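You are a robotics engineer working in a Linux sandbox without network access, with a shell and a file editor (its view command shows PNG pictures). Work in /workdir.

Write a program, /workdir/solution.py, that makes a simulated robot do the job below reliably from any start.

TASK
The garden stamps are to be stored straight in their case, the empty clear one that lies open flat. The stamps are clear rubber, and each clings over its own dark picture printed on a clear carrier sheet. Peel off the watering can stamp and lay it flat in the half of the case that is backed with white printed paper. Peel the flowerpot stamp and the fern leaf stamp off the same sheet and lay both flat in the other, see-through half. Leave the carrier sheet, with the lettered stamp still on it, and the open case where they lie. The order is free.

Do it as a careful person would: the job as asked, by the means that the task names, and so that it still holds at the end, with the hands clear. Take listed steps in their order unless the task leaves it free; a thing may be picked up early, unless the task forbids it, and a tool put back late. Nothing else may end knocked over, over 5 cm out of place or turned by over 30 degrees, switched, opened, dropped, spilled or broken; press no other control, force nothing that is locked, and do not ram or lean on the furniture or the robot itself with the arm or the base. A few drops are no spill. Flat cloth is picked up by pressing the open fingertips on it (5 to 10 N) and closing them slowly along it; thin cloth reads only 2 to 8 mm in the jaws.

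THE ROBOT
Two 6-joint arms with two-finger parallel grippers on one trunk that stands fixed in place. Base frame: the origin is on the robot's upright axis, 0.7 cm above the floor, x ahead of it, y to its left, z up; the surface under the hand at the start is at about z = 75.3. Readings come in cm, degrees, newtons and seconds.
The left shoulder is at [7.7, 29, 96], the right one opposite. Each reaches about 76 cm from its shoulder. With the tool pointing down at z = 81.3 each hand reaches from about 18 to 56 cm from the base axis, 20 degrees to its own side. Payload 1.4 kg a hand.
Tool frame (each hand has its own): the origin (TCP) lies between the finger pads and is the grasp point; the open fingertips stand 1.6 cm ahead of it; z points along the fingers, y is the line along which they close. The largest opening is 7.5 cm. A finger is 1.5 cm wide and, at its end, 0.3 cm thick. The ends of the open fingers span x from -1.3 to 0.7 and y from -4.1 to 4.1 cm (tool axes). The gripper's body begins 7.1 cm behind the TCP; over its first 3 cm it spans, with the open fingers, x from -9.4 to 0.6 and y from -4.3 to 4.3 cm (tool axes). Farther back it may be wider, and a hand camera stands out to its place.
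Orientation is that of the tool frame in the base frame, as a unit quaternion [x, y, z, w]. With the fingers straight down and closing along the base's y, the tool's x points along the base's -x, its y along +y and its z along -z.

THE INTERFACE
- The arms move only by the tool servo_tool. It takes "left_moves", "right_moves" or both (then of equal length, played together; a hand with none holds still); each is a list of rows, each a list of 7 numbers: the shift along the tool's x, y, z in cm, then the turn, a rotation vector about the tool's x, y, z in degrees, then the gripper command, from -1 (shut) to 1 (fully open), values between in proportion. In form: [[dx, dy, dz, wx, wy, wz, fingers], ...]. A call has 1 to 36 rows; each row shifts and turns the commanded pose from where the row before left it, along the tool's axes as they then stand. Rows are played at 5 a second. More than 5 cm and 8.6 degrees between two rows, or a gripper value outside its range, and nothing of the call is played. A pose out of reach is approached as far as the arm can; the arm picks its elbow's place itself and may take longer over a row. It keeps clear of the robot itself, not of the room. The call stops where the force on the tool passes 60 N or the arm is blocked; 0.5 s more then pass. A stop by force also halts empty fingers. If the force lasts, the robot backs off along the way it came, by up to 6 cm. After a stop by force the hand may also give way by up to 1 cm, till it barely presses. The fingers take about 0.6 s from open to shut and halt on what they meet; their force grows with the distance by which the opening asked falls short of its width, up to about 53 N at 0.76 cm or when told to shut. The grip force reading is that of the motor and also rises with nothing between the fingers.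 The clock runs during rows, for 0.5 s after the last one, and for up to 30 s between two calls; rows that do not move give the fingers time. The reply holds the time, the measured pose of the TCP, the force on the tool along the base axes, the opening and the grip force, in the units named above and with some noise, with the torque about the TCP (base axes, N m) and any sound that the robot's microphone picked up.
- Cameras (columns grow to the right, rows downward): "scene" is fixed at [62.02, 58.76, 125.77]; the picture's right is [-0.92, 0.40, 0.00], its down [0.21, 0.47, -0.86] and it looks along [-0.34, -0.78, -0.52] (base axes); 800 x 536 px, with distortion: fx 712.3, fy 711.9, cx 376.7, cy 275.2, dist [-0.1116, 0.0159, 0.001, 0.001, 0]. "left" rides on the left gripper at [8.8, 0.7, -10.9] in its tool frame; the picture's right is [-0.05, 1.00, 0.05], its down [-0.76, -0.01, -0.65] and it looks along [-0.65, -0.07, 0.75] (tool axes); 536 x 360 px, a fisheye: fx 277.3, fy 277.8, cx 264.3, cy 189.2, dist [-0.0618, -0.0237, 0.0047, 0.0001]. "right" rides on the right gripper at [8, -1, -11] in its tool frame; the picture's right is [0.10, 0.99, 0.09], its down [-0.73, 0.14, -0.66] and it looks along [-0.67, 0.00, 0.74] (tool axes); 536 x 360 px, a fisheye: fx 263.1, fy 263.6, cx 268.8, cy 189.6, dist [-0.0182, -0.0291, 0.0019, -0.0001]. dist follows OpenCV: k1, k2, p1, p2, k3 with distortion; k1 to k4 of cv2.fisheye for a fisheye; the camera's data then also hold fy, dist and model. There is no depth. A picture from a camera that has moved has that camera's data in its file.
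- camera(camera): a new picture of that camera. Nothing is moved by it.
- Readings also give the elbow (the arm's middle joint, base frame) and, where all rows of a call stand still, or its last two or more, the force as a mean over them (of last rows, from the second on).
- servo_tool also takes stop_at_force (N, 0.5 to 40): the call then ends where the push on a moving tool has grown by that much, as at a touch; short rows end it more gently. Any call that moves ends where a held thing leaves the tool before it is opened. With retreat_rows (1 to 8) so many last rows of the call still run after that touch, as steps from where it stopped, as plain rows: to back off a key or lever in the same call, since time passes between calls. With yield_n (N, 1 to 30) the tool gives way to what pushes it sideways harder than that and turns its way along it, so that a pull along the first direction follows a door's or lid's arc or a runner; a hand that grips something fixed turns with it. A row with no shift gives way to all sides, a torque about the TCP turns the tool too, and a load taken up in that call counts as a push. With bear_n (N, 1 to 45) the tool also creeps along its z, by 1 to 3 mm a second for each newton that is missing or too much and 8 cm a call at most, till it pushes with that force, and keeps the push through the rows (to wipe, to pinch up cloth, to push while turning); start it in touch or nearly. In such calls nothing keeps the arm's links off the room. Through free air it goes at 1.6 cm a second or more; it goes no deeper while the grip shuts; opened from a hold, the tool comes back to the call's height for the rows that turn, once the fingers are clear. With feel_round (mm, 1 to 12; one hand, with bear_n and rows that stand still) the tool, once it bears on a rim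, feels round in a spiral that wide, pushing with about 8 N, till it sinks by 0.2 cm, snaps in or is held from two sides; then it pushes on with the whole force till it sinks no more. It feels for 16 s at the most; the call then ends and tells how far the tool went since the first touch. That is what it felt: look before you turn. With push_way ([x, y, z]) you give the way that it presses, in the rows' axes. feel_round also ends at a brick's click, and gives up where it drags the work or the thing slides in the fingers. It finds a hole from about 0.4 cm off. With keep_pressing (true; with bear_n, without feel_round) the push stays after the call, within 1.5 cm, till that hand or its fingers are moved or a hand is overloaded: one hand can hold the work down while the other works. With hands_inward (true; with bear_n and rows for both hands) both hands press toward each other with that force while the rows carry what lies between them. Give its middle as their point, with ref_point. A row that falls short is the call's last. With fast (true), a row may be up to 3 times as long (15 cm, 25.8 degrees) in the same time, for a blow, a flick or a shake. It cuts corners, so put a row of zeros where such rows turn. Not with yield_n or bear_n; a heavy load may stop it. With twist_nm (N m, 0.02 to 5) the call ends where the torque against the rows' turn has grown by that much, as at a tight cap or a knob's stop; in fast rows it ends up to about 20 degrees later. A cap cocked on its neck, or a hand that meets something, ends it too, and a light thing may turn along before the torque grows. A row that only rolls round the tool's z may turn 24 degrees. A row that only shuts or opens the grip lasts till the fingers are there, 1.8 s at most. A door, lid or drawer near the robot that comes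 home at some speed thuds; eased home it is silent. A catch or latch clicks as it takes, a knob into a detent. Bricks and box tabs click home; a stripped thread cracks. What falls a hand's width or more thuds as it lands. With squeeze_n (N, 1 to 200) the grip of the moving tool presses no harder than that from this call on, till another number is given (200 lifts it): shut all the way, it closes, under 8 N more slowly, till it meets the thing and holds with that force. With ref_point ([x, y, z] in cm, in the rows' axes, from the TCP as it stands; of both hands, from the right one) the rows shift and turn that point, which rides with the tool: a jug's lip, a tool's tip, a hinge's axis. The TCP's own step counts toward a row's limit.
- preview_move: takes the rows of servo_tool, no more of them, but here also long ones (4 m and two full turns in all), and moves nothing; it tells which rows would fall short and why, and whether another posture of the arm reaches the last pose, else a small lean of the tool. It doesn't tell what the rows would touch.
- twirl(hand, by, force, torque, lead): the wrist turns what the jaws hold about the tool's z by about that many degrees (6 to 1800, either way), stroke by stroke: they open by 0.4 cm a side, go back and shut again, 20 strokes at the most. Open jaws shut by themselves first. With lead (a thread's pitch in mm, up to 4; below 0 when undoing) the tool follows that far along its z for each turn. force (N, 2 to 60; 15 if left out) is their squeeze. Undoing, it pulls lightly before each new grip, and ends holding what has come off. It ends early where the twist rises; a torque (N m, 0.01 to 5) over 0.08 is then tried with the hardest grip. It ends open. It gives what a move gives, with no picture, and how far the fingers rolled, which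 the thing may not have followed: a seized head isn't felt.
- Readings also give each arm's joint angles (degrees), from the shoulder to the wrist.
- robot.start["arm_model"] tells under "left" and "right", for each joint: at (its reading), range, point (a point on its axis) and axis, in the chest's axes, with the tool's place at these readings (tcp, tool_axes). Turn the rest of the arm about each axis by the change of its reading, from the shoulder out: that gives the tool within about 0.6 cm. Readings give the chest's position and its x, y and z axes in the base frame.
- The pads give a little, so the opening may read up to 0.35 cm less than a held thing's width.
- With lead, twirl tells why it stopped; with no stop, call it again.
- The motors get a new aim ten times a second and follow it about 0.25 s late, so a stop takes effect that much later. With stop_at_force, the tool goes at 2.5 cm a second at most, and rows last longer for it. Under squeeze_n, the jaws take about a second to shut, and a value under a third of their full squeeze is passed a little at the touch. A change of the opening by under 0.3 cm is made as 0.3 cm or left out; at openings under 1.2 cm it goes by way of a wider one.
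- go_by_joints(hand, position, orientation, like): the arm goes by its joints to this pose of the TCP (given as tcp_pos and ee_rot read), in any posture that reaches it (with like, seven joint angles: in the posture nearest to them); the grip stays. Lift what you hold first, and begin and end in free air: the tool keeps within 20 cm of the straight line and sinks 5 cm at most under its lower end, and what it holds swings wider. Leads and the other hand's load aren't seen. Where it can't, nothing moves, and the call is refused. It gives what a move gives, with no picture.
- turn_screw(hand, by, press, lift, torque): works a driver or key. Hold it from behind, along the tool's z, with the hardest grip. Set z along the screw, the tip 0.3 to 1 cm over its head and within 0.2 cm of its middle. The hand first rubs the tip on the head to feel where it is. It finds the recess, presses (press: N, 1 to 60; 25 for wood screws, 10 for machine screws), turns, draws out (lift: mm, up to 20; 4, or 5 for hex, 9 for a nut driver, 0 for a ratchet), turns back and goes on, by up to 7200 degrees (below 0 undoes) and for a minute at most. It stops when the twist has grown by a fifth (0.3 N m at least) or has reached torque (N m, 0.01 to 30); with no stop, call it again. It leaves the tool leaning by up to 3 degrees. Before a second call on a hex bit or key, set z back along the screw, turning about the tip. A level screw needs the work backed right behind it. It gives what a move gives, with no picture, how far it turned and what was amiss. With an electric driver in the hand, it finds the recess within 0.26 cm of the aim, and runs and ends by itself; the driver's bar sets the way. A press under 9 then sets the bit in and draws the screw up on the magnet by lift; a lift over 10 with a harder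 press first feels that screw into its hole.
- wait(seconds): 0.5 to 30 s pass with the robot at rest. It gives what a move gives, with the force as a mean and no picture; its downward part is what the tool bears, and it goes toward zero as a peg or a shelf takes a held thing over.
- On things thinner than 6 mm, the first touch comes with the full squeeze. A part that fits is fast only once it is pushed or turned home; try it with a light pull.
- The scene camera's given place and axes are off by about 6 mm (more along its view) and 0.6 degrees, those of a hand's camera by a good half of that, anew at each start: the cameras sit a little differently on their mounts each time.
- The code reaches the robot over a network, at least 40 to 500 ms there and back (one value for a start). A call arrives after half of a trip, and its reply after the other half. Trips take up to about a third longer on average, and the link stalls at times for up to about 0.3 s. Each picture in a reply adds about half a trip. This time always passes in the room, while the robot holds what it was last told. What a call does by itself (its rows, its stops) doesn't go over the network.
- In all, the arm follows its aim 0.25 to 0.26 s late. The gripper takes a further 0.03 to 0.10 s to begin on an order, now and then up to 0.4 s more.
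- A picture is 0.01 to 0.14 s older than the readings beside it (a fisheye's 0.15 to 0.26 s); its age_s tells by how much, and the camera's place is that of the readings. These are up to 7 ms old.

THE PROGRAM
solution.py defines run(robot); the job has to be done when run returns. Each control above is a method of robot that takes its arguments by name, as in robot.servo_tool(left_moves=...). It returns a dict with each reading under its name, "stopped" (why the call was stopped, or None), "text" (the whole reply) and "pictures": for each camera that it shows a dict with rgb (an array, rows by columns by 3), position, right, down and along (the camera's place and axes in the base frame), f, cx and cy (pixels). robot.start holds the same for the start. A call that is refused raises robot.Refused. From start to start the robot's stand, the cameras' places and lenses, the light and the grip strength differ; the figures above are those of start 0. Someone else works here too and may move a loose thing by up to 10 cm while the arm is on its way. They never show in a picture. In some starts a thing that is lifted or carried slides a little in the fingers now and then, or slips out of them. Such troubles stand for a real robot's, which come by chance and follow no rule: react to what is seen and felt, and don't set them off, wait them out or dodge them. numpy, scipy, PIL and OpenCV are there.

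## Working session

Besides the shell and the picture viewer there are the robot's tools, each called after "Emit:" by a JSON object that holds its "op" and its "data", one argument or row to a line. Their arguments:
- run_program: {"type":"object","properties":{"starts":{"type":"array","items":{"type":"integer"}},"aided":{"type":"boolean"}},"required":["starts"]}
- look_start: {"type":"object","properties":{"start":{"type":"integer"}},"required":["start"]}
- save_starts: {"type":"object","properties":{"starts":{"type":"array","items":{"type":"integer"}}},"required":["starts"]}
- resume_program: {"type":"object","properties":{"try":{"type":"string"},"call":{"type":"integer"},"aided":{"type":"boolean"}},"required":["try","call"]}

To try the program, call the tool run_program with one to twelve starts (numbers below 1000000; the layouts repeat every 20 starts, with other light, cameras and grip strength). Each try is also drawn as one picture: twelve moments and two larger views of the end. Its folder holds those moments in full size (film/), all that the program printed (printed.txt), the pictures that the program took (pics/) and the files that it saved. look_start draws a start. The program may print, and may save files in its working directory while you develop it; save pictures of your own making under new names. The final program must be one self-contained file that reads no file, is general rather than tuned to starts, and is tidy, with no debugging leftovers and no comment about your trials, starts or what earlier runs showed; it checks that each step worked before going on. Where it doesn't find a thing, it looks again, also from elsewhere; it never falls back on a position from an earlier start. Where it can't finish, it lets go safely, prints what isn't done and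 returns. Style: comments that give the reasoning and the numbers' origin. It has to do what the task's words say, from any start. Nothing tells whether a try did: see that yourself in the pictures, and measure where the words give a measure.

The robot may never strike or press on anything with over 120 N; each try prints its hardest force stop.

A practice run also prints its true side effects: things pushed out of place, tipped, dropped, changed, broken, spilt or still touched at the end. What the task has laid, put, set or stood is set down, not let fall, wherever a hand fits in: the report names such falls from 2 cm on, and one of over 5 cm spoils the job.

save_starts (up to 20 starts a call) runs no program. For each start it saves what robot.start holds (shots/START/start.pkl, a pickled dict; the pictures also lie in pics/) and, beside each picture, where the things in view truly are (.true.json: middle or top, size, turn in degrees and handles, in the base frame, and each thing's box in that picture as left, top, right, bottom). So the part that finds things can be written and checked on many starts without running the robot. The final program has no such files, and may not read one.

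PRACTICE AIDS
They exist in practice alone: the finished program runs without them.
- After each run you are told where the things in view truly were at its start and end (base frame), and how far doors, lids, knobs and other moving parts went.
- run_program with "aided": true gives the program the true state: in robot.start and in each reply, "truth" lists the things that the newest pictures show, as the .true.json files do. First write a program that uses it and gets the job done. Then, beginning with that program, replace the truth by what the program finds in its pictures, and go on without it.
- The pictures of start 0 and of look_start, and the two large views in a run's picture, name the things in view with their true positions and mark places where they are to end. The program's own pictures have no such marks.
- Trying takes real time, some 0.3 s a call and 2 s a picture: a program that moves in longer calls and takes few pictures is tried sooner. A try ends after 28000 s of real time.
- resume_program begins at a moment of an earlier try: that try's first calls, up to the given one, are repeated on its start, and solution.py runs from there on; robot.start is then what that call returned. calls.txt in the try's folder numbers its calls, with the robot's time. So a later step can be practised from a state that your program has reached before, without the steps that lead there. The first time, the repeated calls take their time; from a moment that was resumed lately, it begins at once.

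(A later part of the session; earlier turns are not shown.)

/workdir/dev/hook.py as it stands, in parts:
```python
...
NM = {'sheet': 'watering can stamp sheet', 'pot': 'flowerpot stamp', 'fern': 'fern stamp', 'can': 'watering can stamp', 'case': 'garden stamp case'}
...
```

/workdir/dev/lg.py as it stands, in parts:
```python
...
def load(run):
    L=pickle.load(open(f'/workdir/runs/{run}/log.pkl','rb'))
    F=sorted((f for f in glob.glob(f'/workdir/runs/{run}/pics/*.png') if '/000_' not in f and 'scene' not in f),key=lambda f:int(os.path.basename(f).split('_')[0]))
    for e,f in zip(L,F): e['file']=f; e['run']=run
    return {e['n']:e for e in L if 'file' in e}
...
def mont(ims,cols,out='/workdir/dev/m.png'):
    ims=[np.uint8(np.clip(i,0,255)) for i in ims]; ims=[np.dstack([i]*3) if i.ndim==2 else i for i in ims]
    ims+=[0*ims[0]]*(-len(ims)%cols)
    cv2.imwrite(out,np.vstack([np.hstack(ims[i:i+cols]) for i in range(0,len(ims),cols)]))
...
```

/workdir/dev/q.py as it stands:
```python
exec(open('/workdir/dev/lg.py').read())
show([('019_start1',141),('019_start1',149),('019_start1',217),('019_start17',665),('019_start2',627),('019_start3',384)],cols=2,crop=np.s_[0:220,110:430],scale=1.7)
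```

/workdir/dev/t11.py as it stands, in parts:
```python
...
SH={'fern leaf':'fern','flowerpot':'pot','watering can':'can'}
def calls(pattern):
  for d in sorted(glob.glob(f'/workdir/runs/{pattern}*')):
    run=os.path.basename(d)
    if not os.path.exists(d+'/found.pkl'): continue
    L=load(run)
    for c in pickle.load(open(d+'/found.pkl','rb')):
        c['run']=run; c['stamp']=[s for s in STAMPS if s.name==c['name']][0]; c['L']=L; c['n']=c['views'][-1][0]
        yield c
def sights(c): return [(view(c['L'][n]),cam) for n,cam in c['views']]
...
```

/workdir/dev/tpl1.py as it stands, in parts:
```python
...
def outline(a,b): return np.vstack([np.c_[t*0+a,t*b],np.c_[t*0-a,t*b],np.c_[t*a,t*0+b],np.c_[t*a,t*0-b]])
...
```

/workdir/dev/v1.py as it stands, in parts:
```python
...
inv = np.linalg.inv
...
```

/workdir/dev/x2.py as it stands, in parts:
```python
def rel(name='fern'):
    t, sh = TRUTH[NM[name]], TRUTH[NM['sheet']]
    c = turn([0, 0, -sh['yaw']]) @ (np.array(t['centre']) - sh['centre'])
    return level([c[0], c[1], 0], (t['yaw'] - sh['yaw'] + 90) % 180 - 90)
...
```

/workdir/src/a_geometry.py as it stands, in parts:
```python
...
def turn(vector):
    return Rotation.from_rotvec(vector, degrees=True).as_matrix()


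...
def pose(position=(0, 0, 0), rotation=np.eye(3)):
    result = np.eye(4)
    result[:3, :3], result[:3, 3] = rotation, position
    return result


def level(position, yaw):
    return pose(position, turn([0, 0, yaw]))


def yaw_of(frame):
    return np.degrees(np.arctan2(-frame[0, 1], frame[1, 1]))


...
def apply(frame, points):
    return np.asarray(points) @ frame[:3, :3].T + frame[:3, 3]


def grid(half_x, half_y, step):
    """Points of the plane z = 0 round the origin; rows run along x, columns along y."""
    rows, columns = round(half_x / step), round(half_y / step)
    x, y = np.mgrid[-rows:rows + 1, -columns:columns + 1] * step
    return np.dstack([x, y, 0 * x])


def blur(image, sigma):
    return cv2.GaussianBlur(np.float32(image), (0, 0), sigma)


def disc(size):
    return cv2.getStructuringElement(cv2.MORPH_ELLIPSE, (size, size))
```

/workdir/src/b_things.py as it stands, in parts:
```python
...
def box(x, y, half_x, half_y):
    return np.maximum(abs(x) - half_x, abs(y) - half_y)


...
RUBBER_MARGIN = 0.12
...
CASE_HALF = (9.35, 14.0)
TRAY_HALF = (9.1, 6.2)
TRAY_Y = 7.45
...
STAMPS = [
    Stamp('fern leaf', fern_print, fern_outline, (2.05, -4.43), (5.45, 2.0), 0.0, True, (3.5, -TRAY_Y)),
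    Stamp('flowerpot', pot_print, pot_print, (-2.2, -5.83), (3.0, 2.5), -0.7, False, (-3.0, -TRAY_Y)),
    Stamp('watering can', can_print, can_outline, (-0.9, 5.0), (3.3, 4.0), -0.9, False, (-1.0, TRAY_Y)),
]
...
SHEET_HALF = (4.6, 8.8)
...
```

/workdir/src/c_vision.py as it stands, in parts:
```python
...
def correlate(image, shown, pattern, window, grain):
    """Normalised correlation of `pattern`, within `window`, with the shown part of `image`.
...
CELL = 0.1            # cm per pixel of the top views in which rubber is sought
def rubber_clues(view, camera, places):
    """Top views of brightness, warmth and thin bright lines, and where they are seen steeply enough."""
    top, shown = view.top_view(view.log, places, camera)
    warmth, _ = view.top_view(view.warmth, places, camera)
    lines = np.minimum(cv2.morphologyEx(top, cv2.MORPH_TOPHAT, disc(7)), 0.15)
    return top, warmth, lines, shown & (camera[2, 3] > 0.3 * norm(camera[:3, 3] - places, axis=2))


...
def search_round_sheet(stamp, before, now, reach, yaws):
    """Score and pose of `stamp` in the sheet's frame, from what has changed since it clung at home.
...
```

View /workdir/dev/m.png

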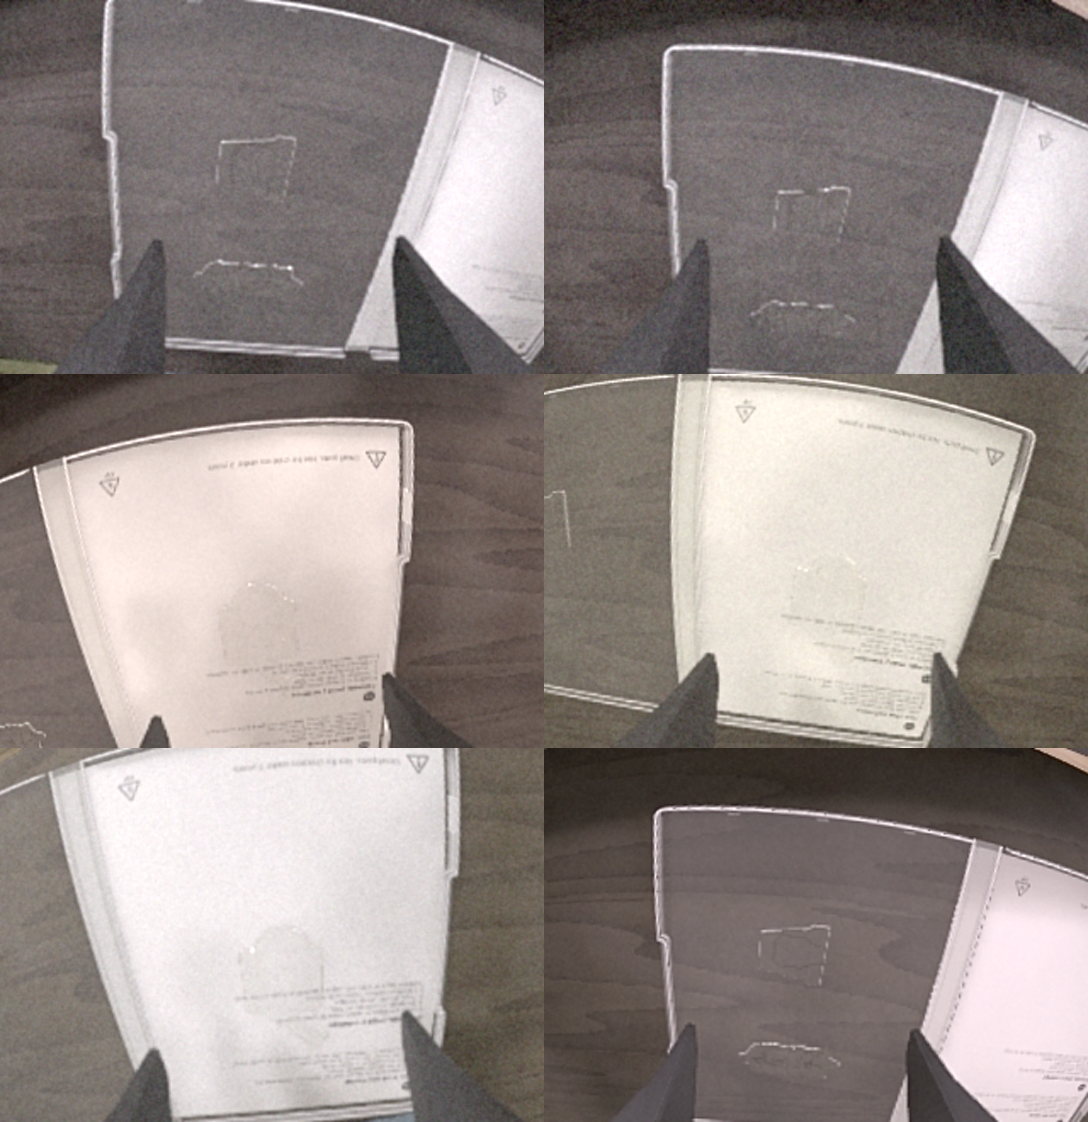

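```bash
cd /workdir && cat > dev/t12.py <<'E'
import sys; _n=__name__; __name__='x'; exec(open('/workdir/dev/t11.py').read()); __name__=_n
OFF={'fern':0,'pot':0,'can':-0.6}
def case_frame(T):
    c=T[NM['case']]; return level(c['centre'],c['yaw']+90)@pose([0,7.6,0])
def true_pose(T,s,frame):
    t=T[NM[s]]; return inv(frame)@level(t['centre'],t['yaw'])@pose([OFF[s],0,0])
def ccalls(pat):
    for c in calls(pat):
        if c['kind']!='C': continue
        T=c['truth']; F=case_frame(T); c['true']={s:true_pose(T,s,F) for s in OFF}; c['s']=SH[c['name']]
        sh=T[NM['sheet']]; c['sheet']=inv(F)@level(sh['centre'],sh['yaw']); c['sight']=sights(c)[0]
        yield c
if __name__=='__main__':
    ims=[]
    for c in ccalls('01[89]'):
        if (c['run'],c['n']) in [('019_start1',141),('019_start1',217),('019_start17',665),('019_start2',627),('019_start5',436)]:
            v,cam=c['sight']; P=grid(9,9,CELL)+[*c['args'][0],0.1]
            top,warm,lines,shown=rubber_clues(v,cam,P)
            ims+=[128+(top-blur(top,3))*3000*shown,128+blur(cv2.morphologyEx(top,cv2.MORPH_CLOSE,disc(5))-np.median(top[60:120,60:120]),1.5)*1500*shown,128+blur(warm-np.median(warm[60:120,60:120]),2)*4000*shown]
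    ims=[ims[3*j+i] for i in range(3) for j in range(5)]
    mont(ims,5)
E
python3 dev/t12.py
```

```text
(no output)
```

View /workdir/dev/m.png

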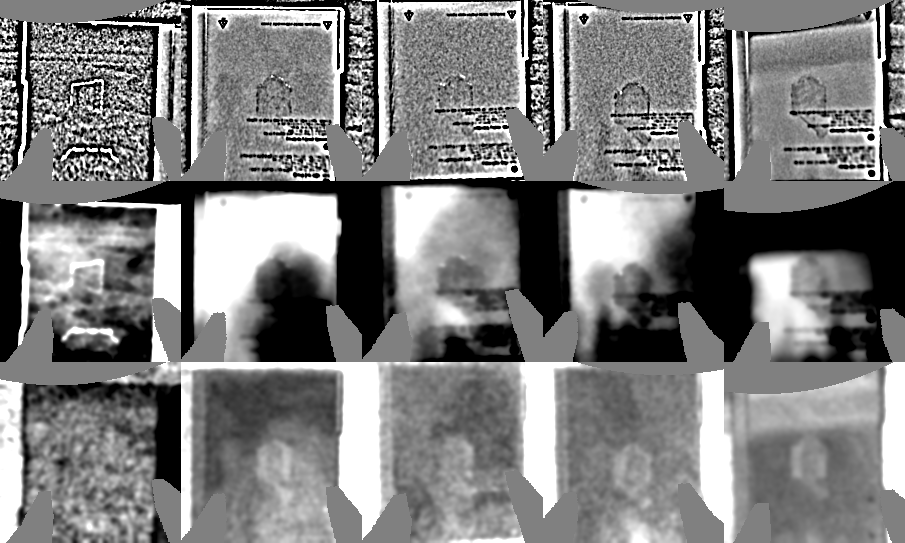

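```bash
cd /workdir && cat > dev/t13.py <<'E'
import sys; _m=__name__; __name__='y'; exec(open('/workdir/dev/t12.py').read())
def detail(image,shown,fine,wide):
    return (blur(image*shown,fine)/(blur(shown,fine)+1e-4)-blur(image*shown,wide)/(blur(shown,wide)+1e-4))*shown
def maps(c):
    st=c['stamp']; v,cam=c['sight']; P=grid(9,9,CELL)+[*c['args'][0],0.1]
    top,warm,lines,shown=rubber_clues(v,cam,P); x,y=P[...,0],P[...,1]
    shown&=box(*np.moveaxis(apply(inv(c['sheet']),P),-1,0)[:2],*SHEET_HALF)>1.2
    for s,o in zip(OFF,STAMPS):
        if s!=c['s']: shown&=o.outline(*np.moveaxis(apply(inv(c['true'][s]),P),-1,0)[:2])>1
    tray=box(x,y-TRAY_Y,*TRAY_HALF); paper=shown&(tray<-0.7)
    dark=shown&(tray>0)&(abs(box(x,y,*CASE_HALF))>0.6)&(box(x,y,CASE_HALF[0],1.9)>0)
    ridge=np.clip(detail(top,dark,1,3),-.03,.06)
    text=cv2.dilate(np.uint8(detail(top,paper,1,8)<-0.04),disc(7))>0
    blank=paper&~text
    cues={'line':(ridge,dark,.004),'warm':(detail(warm,paper,2,15),paper,.002),'dim':(-detail(top,blank,1.5,5),blank,.002)}
    tc=cam[:2,3]-P.mean(axis=(0,1))[:2]; out={k:[] for k in cues}
    for yaw in range(0,360,10):
        p=grid(4.8,4.8,CELL)@turn([0,0,yaw]); edge=st.outline(p[...,0],p[...,1])-RUBBER_MARGIN
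        facing=np.dstack(np.gradient(edge,CELL))@tc/norm(tc); one=np.ones(edge.shape)
        rim=np.exp(-(edge/0.16)**2)
        T={'line':detail(rim*np.clip(.5+1.5*facing,0,1),one,.5,3),'warm':detail(1.*(edge<0),one,2,15),'dim':detail(rim+.7*(edge<0),one,1,5)}
        for k,(im,sh,g) in cues.items(): out[k].append(correlate(im,sh,T[k],edge<.8,g) if k!='line' else correlate(im,sh,T[k],abs(T[k])>.02,g))
    return P,{k:np.maximum(v,0) for k,v in out.items()}
for c in ccalls('01[89]'):
    P,M=maps(c); d=norm(P[...,:2]-c['true'][c['s']][:2,3],axis=2)
    M['sum']=(M['warm']+M['dim'])/2
    pos=d.min()<.2 and abs(c['true'][c['s']][0,3])<9
    print(c['run'][1:3]+c['run'][9:].rjust(3),c['n'],c['s'],' '.join(f"{k} {('%.2f'%m.max(0)[d<1.5].max())[1:] if pos else '-'}/{('%.2f'%m.max(0)[d>4].max())[1:]}" for k,m in M.items() if c['s']=='can' or k in('line','sum')))
E
time python3 dev/t13.py
```

```text
18 13 44 fern line .56/.47 sum .00/.00
18 13 50 fern line .50/.47 sum .00/.09
18 13 52 fern line .61/.39 sum .00/.00
18 13 94 pot line .64/.48 sum .00/.00
18 13 138 can line .00/.28 warm .78/.46 dim .27/.31 sum .46/.35
18 16 49 fern line .59/.41 sum .00/.00
18 16 91 pot line .74/.64 sum .00/.00
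18 16 130 can line .00/.30 warm .78/.37 dim .36/.27 sum .57/.26
18 17 67 fern line .56/.42 sum .00/.00
18 17 110 pot line .75/.54 sum .00/.00
18 17 154 can line .00/.33 warm .83/.47 dim .31/.29 sum .51/.31
18  5 285 pot line .72/.41 sum .00/.00
18  5 328 can line .00/.29 warm .73/.35 dim .45/.30 sum .58/.29
18  5 358 can line .00/.39 warm .24/.27 dim .27/.25 sum .23/.20
18  5 360 can line .00/.35 warm .71/.39 dim .47/.30 sum .58/.31
18  5 362 can line .00/.37 warm .69/.39 dim .39/.31 sum .53/.28
19  1 74 fern line .65/.38 sum .00/.00
19  1 80 fern line .64/.46 sum .00/.12
19  1 82 fern line .65/.36 sum .00/.00
19  1 141 pot line .68/.43 sum .00/.00
19  1 145 pot line -/.47 sum -/.13
19  1 147 pot line .69/.44 sum .00/.09
19  1 149 pot line .53/.45 sum .00/.00
19  1 217 can line .00/.30 warm .71/.39 dim .25/.26 sum .47/.25
19 17 134 fern line -/.49 sum -/.00
19 17 195 fern line -/.53 sum -/.00
19 17 285 fern line -/.48 sum -/.00
19 17 367 fern line -/.45 sum -/.00
19 17 456 fern line -/.47 sum -/.00
19 17 535 fern line -/.43 sum -/.00
19 17 598 pot line .73/.55 sum .00/.00
19 17 665 can line .00/.25 warm .62/.33 dim .30/.29 sum .40/.25
19 17 671 can line .00/.34 warm .48/.35 dim .39/.29 sum .43/.25
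19 17 673 can line .00/.35 warm .60/.44 dim .30/.30 sum .35/.27
19  2 163 fern line -/.41 sum -/.00
19  2 336 fern line -/.47 sum -/.00
19  2 435 fern line -/.42 sum -/.00
19  2 505 pot line .62/.58 sum .00/.00
19  2 569 can line .00/.28 warm .61/.47 dim .50/.31 sum .54/.32
19  2 627 can line .00/.28 warm .56/.41 dim .41/.32 sum .48/.30
19  2 631 can line .00/.36 warm .39/.31 dim .24/.25 sum .31/.21
19  2 633 can line .00/.30 warm .61/.29 dim .47/.28 sum .53/.23
19  2 635 can line .00/.37 warm .44/.54 dim .33/.28 sum .35/.32
19  3 107 fern line -/.49 sum -/.00
19  3 167 fern line -/.47 sum -/.00
19  3 222 fern line -/.46 sum -/.00
19  3 325 fern line .62/.47 sum .00/.00
19  3 384 pot line .65/.57 sum .00/.00
19  3 456 can line .00/.30 warm .75/.38 dim .33/.30 sum .54/.32
19  5 372 pot line .66/.40 sum .00/.00
19  5 436 can line .00/.28 warm .70/.35 dim .43/.33 sum .56/.28
19  6 446 pot line .76/.56 sum .00/.00
19  6 520 can line .00/.29 warm .78/.40 dim .43/.30 sum .61/.31
real	1m1.022s
user	1m0.377s
sys	0m0.267s
```

```bash
cd /workdir && cat > dev/t14.py <<'E'
import sys; _m=__name__; __name__='y'; exec(open('/workdir/dev/t12.py').read())
def detail(image,shown,fine,wide):
    return (blur(image*shown,fine)/(blur(shown,fine)+1e-4)-blur(image*shown,wide)/(blur(shown,wide)+1e-4))*shown
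def unrim(l):
    return np.maximum(l-np.maximum(*(cv2.morphologyEx(cv2.dilate(l,disc(5)),cv2.MORPH_OPEN,np.ones(s)) for s in ((71,1),(1,71)))),0)
def maps(c):
    st=c['stamp']; v,cam=c['sight']; P=grid(9,9,CELL)+[*c['args'][0],0.1]
    top,warm,lines,shown=rubber_clues(v,cam,P); x,y=P[...,0],P[...,1]
    shown&=box(*np.moveaxis(apply(inv(c['sheet']),P),-1,0)[:2],*SHEET_HALF)>1.2
    for s,o in zip(OFF,STAMPS):
        if s!=c['s']: shown&=o.outline(*np.moveaxis(apply(inv(c['true'][s]),P),-1,0)[:2])>1
    tray=box(x,y-TRAY_Y,*TRAY_HALF)
    dark=shown&(tray>0)&(abs(box(x,y,*CASE_HALF))>0.6)&(box(x,y,CASE_HALF[0],1.9)>0)
    L=blur(lines,1); L0=np.maximum(L-np.median(L[dark]),0)
    cues={'tophat':(L,dark,.008),'top-med':(L0,dark,.008),'unrim':(unrim(L),dark,.006),'top.012':(L,dark,.012),'clip':(np.minimum(L0,.06),dark,.008),
          'dog':(np.clip(detail(top,dark,1,3)-.01,0,.05),dark,.005)}
    tc=cam[:2,3]-P.mean(axis=(0,1))[:2]; out={k:[] for k in cues}
    for yaw in range(0,360,10):
        p=grid(4.8,4.8,CELL)@turn([0,0,yaw]); edge=st.outline(p[...,0],p[...,1])-RUBBER_MARGIN
        facing=np.dstack(np.gradient(edge,CELL))@tc/norm(tc)
        T=np.exp(-(edge/0.16)**2)*np.clip(.5+1.5*facing,0,1)
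        for k,(im,sh,g) in cues.items(): out[k].append(correlate(im,sh,T,edge<.8,g))
    return P,{k:np.max(v,0) for k,v in out.items()}
pos,neg={},{}
for c in ccalls('01[89]'):
    if c['s']=='can': continue
    P,M=maps(c); d=norm(P[...,:2]-c['true'][c['s']][:2,3],axis=2)
    for k,m in M.items():
        if d[90,90]<4: pos.setdefault(k,[]).append(m[d<1.5].max())
        neg.setdefault(k,[]).append(m[d>4.5].max())
for k in pos: print(k,np.sort(pos[k]).round(2)[:7],np.sort(neg[k]).round(2)[::-1][:7])
E
time python3 dev/t14.py
```

```text
tophat [0.59 0.64 0.67 0.69 0.69 0.7  0.7 ] [0.71 0.66 0.63 0.59 0.54 0.46 0.46]
top-med [0.64 0.67 0.69 0.71 0.71 0.72 0.72] [0.71 0.66 0.63 0.59 0.54 0.48 0.47]
unrim [0.66 0.66 0.7  0.71 0.73 0.73 0.74] [0.67 0.63 0.59 0.55 0.49 0.49 0.48]
top.012 [0.56 0.61 0.64 0.66 0.66 0.66 0.66] [0.68 0.59 0.58 0.53 0.47 0.43 0.43]
clip [0.56 0.58 0.6  0.61 0.62 0.63 0.64] [0.63 0.56 0.56 0.54 0.52 0.44 0.42]
dog [0.56 0.58 0.58 0.58 0.59 0.59 0.59] [0.67 0.65 0.61 0.59 0.54 0.5  0.49]
real	1m12.785s
user	1m12.024s
sys	0m0.161s
```

```bash
cd /workdir && python3 - <<'E'
s=open('dev/t14.py').read()
s=s.replace("    tc=cam","    cues={'unrim':cues['unrim']}; c['im']=np.dstack([np.where(dark,0,70)+unrim(L)*4000,unrim(L)*4000,L*4000])\n    tc=cam")
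s=s[:s.index('pos,neg=')]+'''R=[]
for c in ccalls('01[89]'):
    if c['s']=='can': continue
    P,M=maps(c); d=norm(P[...,:2]-c['true'][c['s']][:2,3],axis=2); m=M['unrim']*(d>4.5); i,j=np.unravel_index(m.argmax(),m.shape)
    im=np.clip(c['im'],0,255).astype('u1').copy(); cv2.circle(im,(int(j),int(i)),4,(0,255,0)); R.append((m.max(),c['run'],c['n'],c['s'],im))
R.sort(key=lambda r:-r[0]); print([(round(float(r[0]),2),)+r[1:4] for r in R[:8]]); mont([r[4] for r in R[:8]],4)
'''
open('dev/q.py','w').write(s)
E
python3 dev/q.py
```

```text
[(0.67, '019_start3', 384, 'pot'), (0.63, '019_start2', 505, 'pot'), (0.59, '019_start3', 325, 'fern'), (0.55, '019_start17', 134, 'fern'), (0.49, '019_start3', 222, 'fern'), (0.49, '018_start13', 50, 'fern'), (0.48, '019_start1', 80, 'fern'), (0.46, '019_start3', 167, 'fern')]
```

View /workdir/dev/m.png

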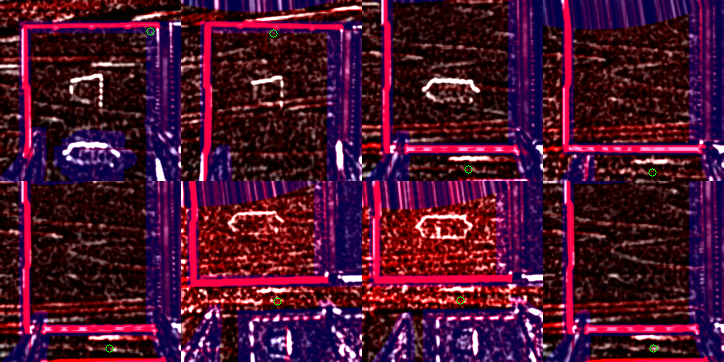

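```bash
cd /workdir && cat > dev/q.py <<'E'
exec(open('/workdir/dev/lg.py').read())
for run in ('019_start17','019_start2'):
    last=None; print(run)
    for n,e in load(run).items():
        T=e['truth']; p=np.r_[T[NM['case']]['centre'][:2],T[NM['sheet']]['centre'][:2]]
        if last is not None and abs(p-last[1]).max()>.35: print(' ',last[0],n,e['who'][0],(p-last[1]).round(1),end=';')
        last=n,p
    print()
E
python3 dev/q.py; c() { sed -E 's/ F[-0-9]+,[-0-9]+,/ Fz/; s/stopped.*/STOP/; s/ w[0-9].*sh/ sh/; s/ r / /'; }; grep -E "^([0-9]|[1-3][0-9]|4[0-4]) " runs/019_start2/say.txt | c | tail -34
```

```text
019_start17
  55 104 lay_down [0.  0.  1.1 0.2];  104 134 seek_round_case [-0.5 -0.2  0.   0. ];  165 195 seek_round_case [-0.6 -0.2  0.   0. ];  256 285 seek_round_case [-0.8  0.2  0.   0. ];  289 337 lay_down [0.  0.  1.1 0.3];  337 367 seek_round_case [-0.5 -0.3  0.   0. ];  371 428 lay_down [ 0.   0.  -1.3 -0.6];  460 508 lay_down [0.  0.  0.9 0. ];  508 535 seek_round_case [-0.6 -0.3  0.   0. ];  570 598 seek_round_case [-0.4 -0.3  0.   0. ];
019_start2
  13 61 draw_up [ 0.   0.  -0.4 -0.2];  61 64 sight_sheet [ 0.   0.  -0.8 -0.6];  82 131 sight_sheet [ 0.   0.  -0.4 -0.5];  133 163 seek_round_case [-1.4 -0.6  0.   0. ];  167 215 sight_sheet [ 0.   0.  -0.5 -0.2];  236 257 sight_sheet [ 0.   0.  -0.7 -0.2];  305 336 seek_round_case [-1.  -0.4  0.   0. ];  340 361 sight_sheet [ 0.   0.  -1.4 -0.3];  403 435 seek_round_case [-1.1 -0.4  0.   0. ];  477 505 seek_round_case [-0.9 -0.6  0.   0. ];  542 569 seek_round_case [-0.1  0.4  0.   0. ];
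8 calibrate 57.53,-0.93,86.66 a-0.1,41.2,-0.6 e-0.2,-0.0,-0.8 Fz0 sh0.0,0.0,0.0
10 calibrate 59.42,0.94,86.09 a0.1,42.5,0.3 e0.2,-0.2,0.7 Fz-1 sh0.0,0.0,0.0
12 hover 65.10,-0.67,81.28 a2.2,44.2,0.2 e-0.1,0.1,0.7 Fz1 sh0.0,0.0,0.0
14 touch_down 65.39,-0.58,80.76 a2.2,44.3,0.3 e-0.0,0.3,0.7 Fz1 sh0.0,0.0,0.0
15 touch_down 65.42,-0.59,80.36 a2.2,44.3,0.3 e0.1,0.4,0.9 Fz0 sh0.0,0.0,0.0
16 touch_down 65.22,-0.77,79.31 a2.1,43.9,-0.1 e-0.1,0.3,0.5 Fz0 sh0.0,0.0,0.0
17 touch_down 65.34,-0.75,78.92 a2.1,44.1,0.1 e-0.1,0.3,0.7 Fz2 sh0.0,0.0,0.0
18 touch_down 65.41,-0.69,78.57 a2.1,44.2,0.1 e0.0,0.4,1.0 Fz1 sh0.0,0.0,0.0
19 touch_down 65.34,-0.75,77.69 a2.0,43.9,-0.0 e-0.0,0.4,0.7 Fz1 sh0.0,0.0,0.0
20 touch_down 65.39,-0.85,77.20 a1.9,43.9,0.0 e0.0,0.3,0.8 Fz2 sh0.0,0.0,0.0
21 touch_down 65.36,-0.89,76.55 a1.9,43.9,-0.1 e0.0,0.2,0.5 Fz1 sh0.0,0.0,0.0
22 touch_down 65.38,-0.82,76.35 a1.9,43.9,0.0 e0.1,0.2,0.7 Fz2 sh0.0,0.0,0.0
23 touch_down 65.49,-0.75,76.32 a2.0,44.2,0.1 e0.2,0.3,1.1 Fz2 sh0.0,0.0,0.0
24 touch_down 65.60,-0.70,76.22 a2.0,44.4,0.2 e0.3,0.4,1.4 Fz3 sh0.0,0.0,0.0
25 touch_down 65.67,-0.64,76.20 a1.9,44.7,0.4 e0.4,0.4,1.8 Fz3 sh0.0,0.0,0.0
26 stand_on 64.76,-1.18,77.07 a2.0,42.9,-0.7 e-0.2,0.0,-1.4 Fz-1 sh0.0,0.0,0.0
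27 touch_down 65.39,-0.82,78.39 a1.9,44.1,0.2 e0.1,0.1,0.4 Fz0 sh0.0,0.0,0.0
28 touch_down 65.45,-0.78,78.19 a1.9,44.3,0.1 e0.1,0.2,0.8 Fz0 sh0.0,0.0,0.0
29 touch_down 65.36,-0.76,77.41 a1.9,44.2,0.1 e0.1,0.2,0.6 Fz1 sh0.0,0.0,0.0
30 touch_down 65.33,-0.85,77.06 a1.8,44.0,-0.1 e0.1,0.1,0.6 Fz1 sh0.0,0.0,0.0
31 touch_down 65.35,-0.79,76.80 a1.8,43.9,-0.1 e0.1,0.1,0.8 Fz1 sh0.0,0.0,0.0
32 touch_down 65.46,-0.71,76.53 a1.9,44.3,0.1 e0.2,0.2,0.9 Fz-0 sh0.0,0.0,0.0
33 touch_down 65.59,-0.69,76.27 a1.8,44.8,0.4 e0.4,0.2,1.1 Fz1 sh0.0,0.0,0.0
34 touch_down 65.61,-0.68,76.24 a1.7,44.9,0.4 e0.4,0.3,1.4 Fz2 sh0.0,0.0,0.0
35 touch_down 65.66,-0.63,76.21 a1.7,45.0,0.4 e0.5,0.3,1.8 Fz3 sh0.0,0.0,0.0
36 stand_on 64.63,-1.25,77.13 a1.8,43.1,-0.7 e-0.2,-0.2,-1.3 Fz-1 sh0.0,0.0,0.0
37 touch_down 65.41,-0.80,78.61 a1.9,44.5,-0.0 e0.1,0.0,0.6 Fz1 sh0.0,0.0,0.0
38 touch_down 65.52,-0.69,78.35 a1.9,44.8,0.1 e0.3,0.1,0.9 Fz2 sh0.0,0.0,0.0
39 touch_down 65.33,-0.81,77.53 a2.0,44.5,0.1 e0.2,0.0,0.7 Fz2 sh0.0,0.0,0.0
40 touch_down 65.23,-0.84,77.12 a2.1,44.0,0.1 e0.1,-0.0,0.7 Fz1 sh0.0,0.0,0.0
41 touch_down 65.37,-0.75,76.65 a2.1,44.0,0.1 e0.2,0.0,0.6 Fz1 sh0.0,0.0,0.0
42 touch_down 65.32,-0.66,76.31 a2.1,43.9,0.1 e0.1,0.1,0.7 Fz-0 sh0.0,0.0,0.0
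43 touch_down 65.37,-0.70,76.26 a2.1,44.1,0.1 e0.2,0.1,1.0 Fz2 sh0.0,0.0,0.0
44 touch_down 65.45,-0.51,76.18 a2.2,44.4,0.3 e0.3,0.3,1.4 Fz4 sh0.0,0.0,0.0
```

```bash
cd /workdir; cat > dev/t15.py <<'E'
import sys; _m=__name__; __name__='y'; exec(open('/workdir/dev/t12.py').read())
ims=[]
_match=match_rubber
def match_rubber(stamp,camera,places,lines,haze,yaws):
    global IM; IM=[(lines[0]*lines[1]*5000)[60:140,40:160],((haze[0]*150+50)*haze[1])[60:140,40:160]]
    return _match(stamp,camera,places,lines,haze,yaws)
seen=set()
for c in calls('01[89]'):
    if c['kind']!='S' or c['args'][0]==0: continue
    r=rel(c); key=(c['run'],round(r[1]*2))
    if key in seen or abs(r[0])>9: continue
    seen.add(key); s,p=search_round_sheet(c['stamp'],*sights(c),*c['args'])
    print(c['run'],c['n'],r[:2].round(1),'%.2f'%s,p[:2,3].round(1),round(yaw_of(p))); ims.append(cv2.resize(np.vstack(IM).astype('f4'),None,fx=2,fy=2))
mont(ims,4)
E
python3 dev/t15.py
```

```text
018_start5 52 [ 2.1 -4. ] 0.79 [ 2.  -4.4] 0
018_start5 220 [ 1.9 -3.4] 0.65 [ 2.  -4.4] 0
019_start17 53 [ 2.  -3.6] 0.78 [ 2.  -3.7] 0
019_start2 80 [ 2.  -4.1] 0.77 [ 2.  -4.4] 0
019_start3 51 [ 2.1 -3.7] 0.74 [ 2.  -3.9] 0
019_start3 267 [ 2.1 -3.8] 0.68 [ 2. -4.] 0
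019_start5 52 [ 2.  -3.6] 0.77 [ 2.  -4.4] 0
019_start6 80 [ 2.2 -4.3] 0.79 [ 2.  -4.4] 0
019_start6 131 [ 2.2 -4.2] 0.81 [ 2.  -4.4] 0
```

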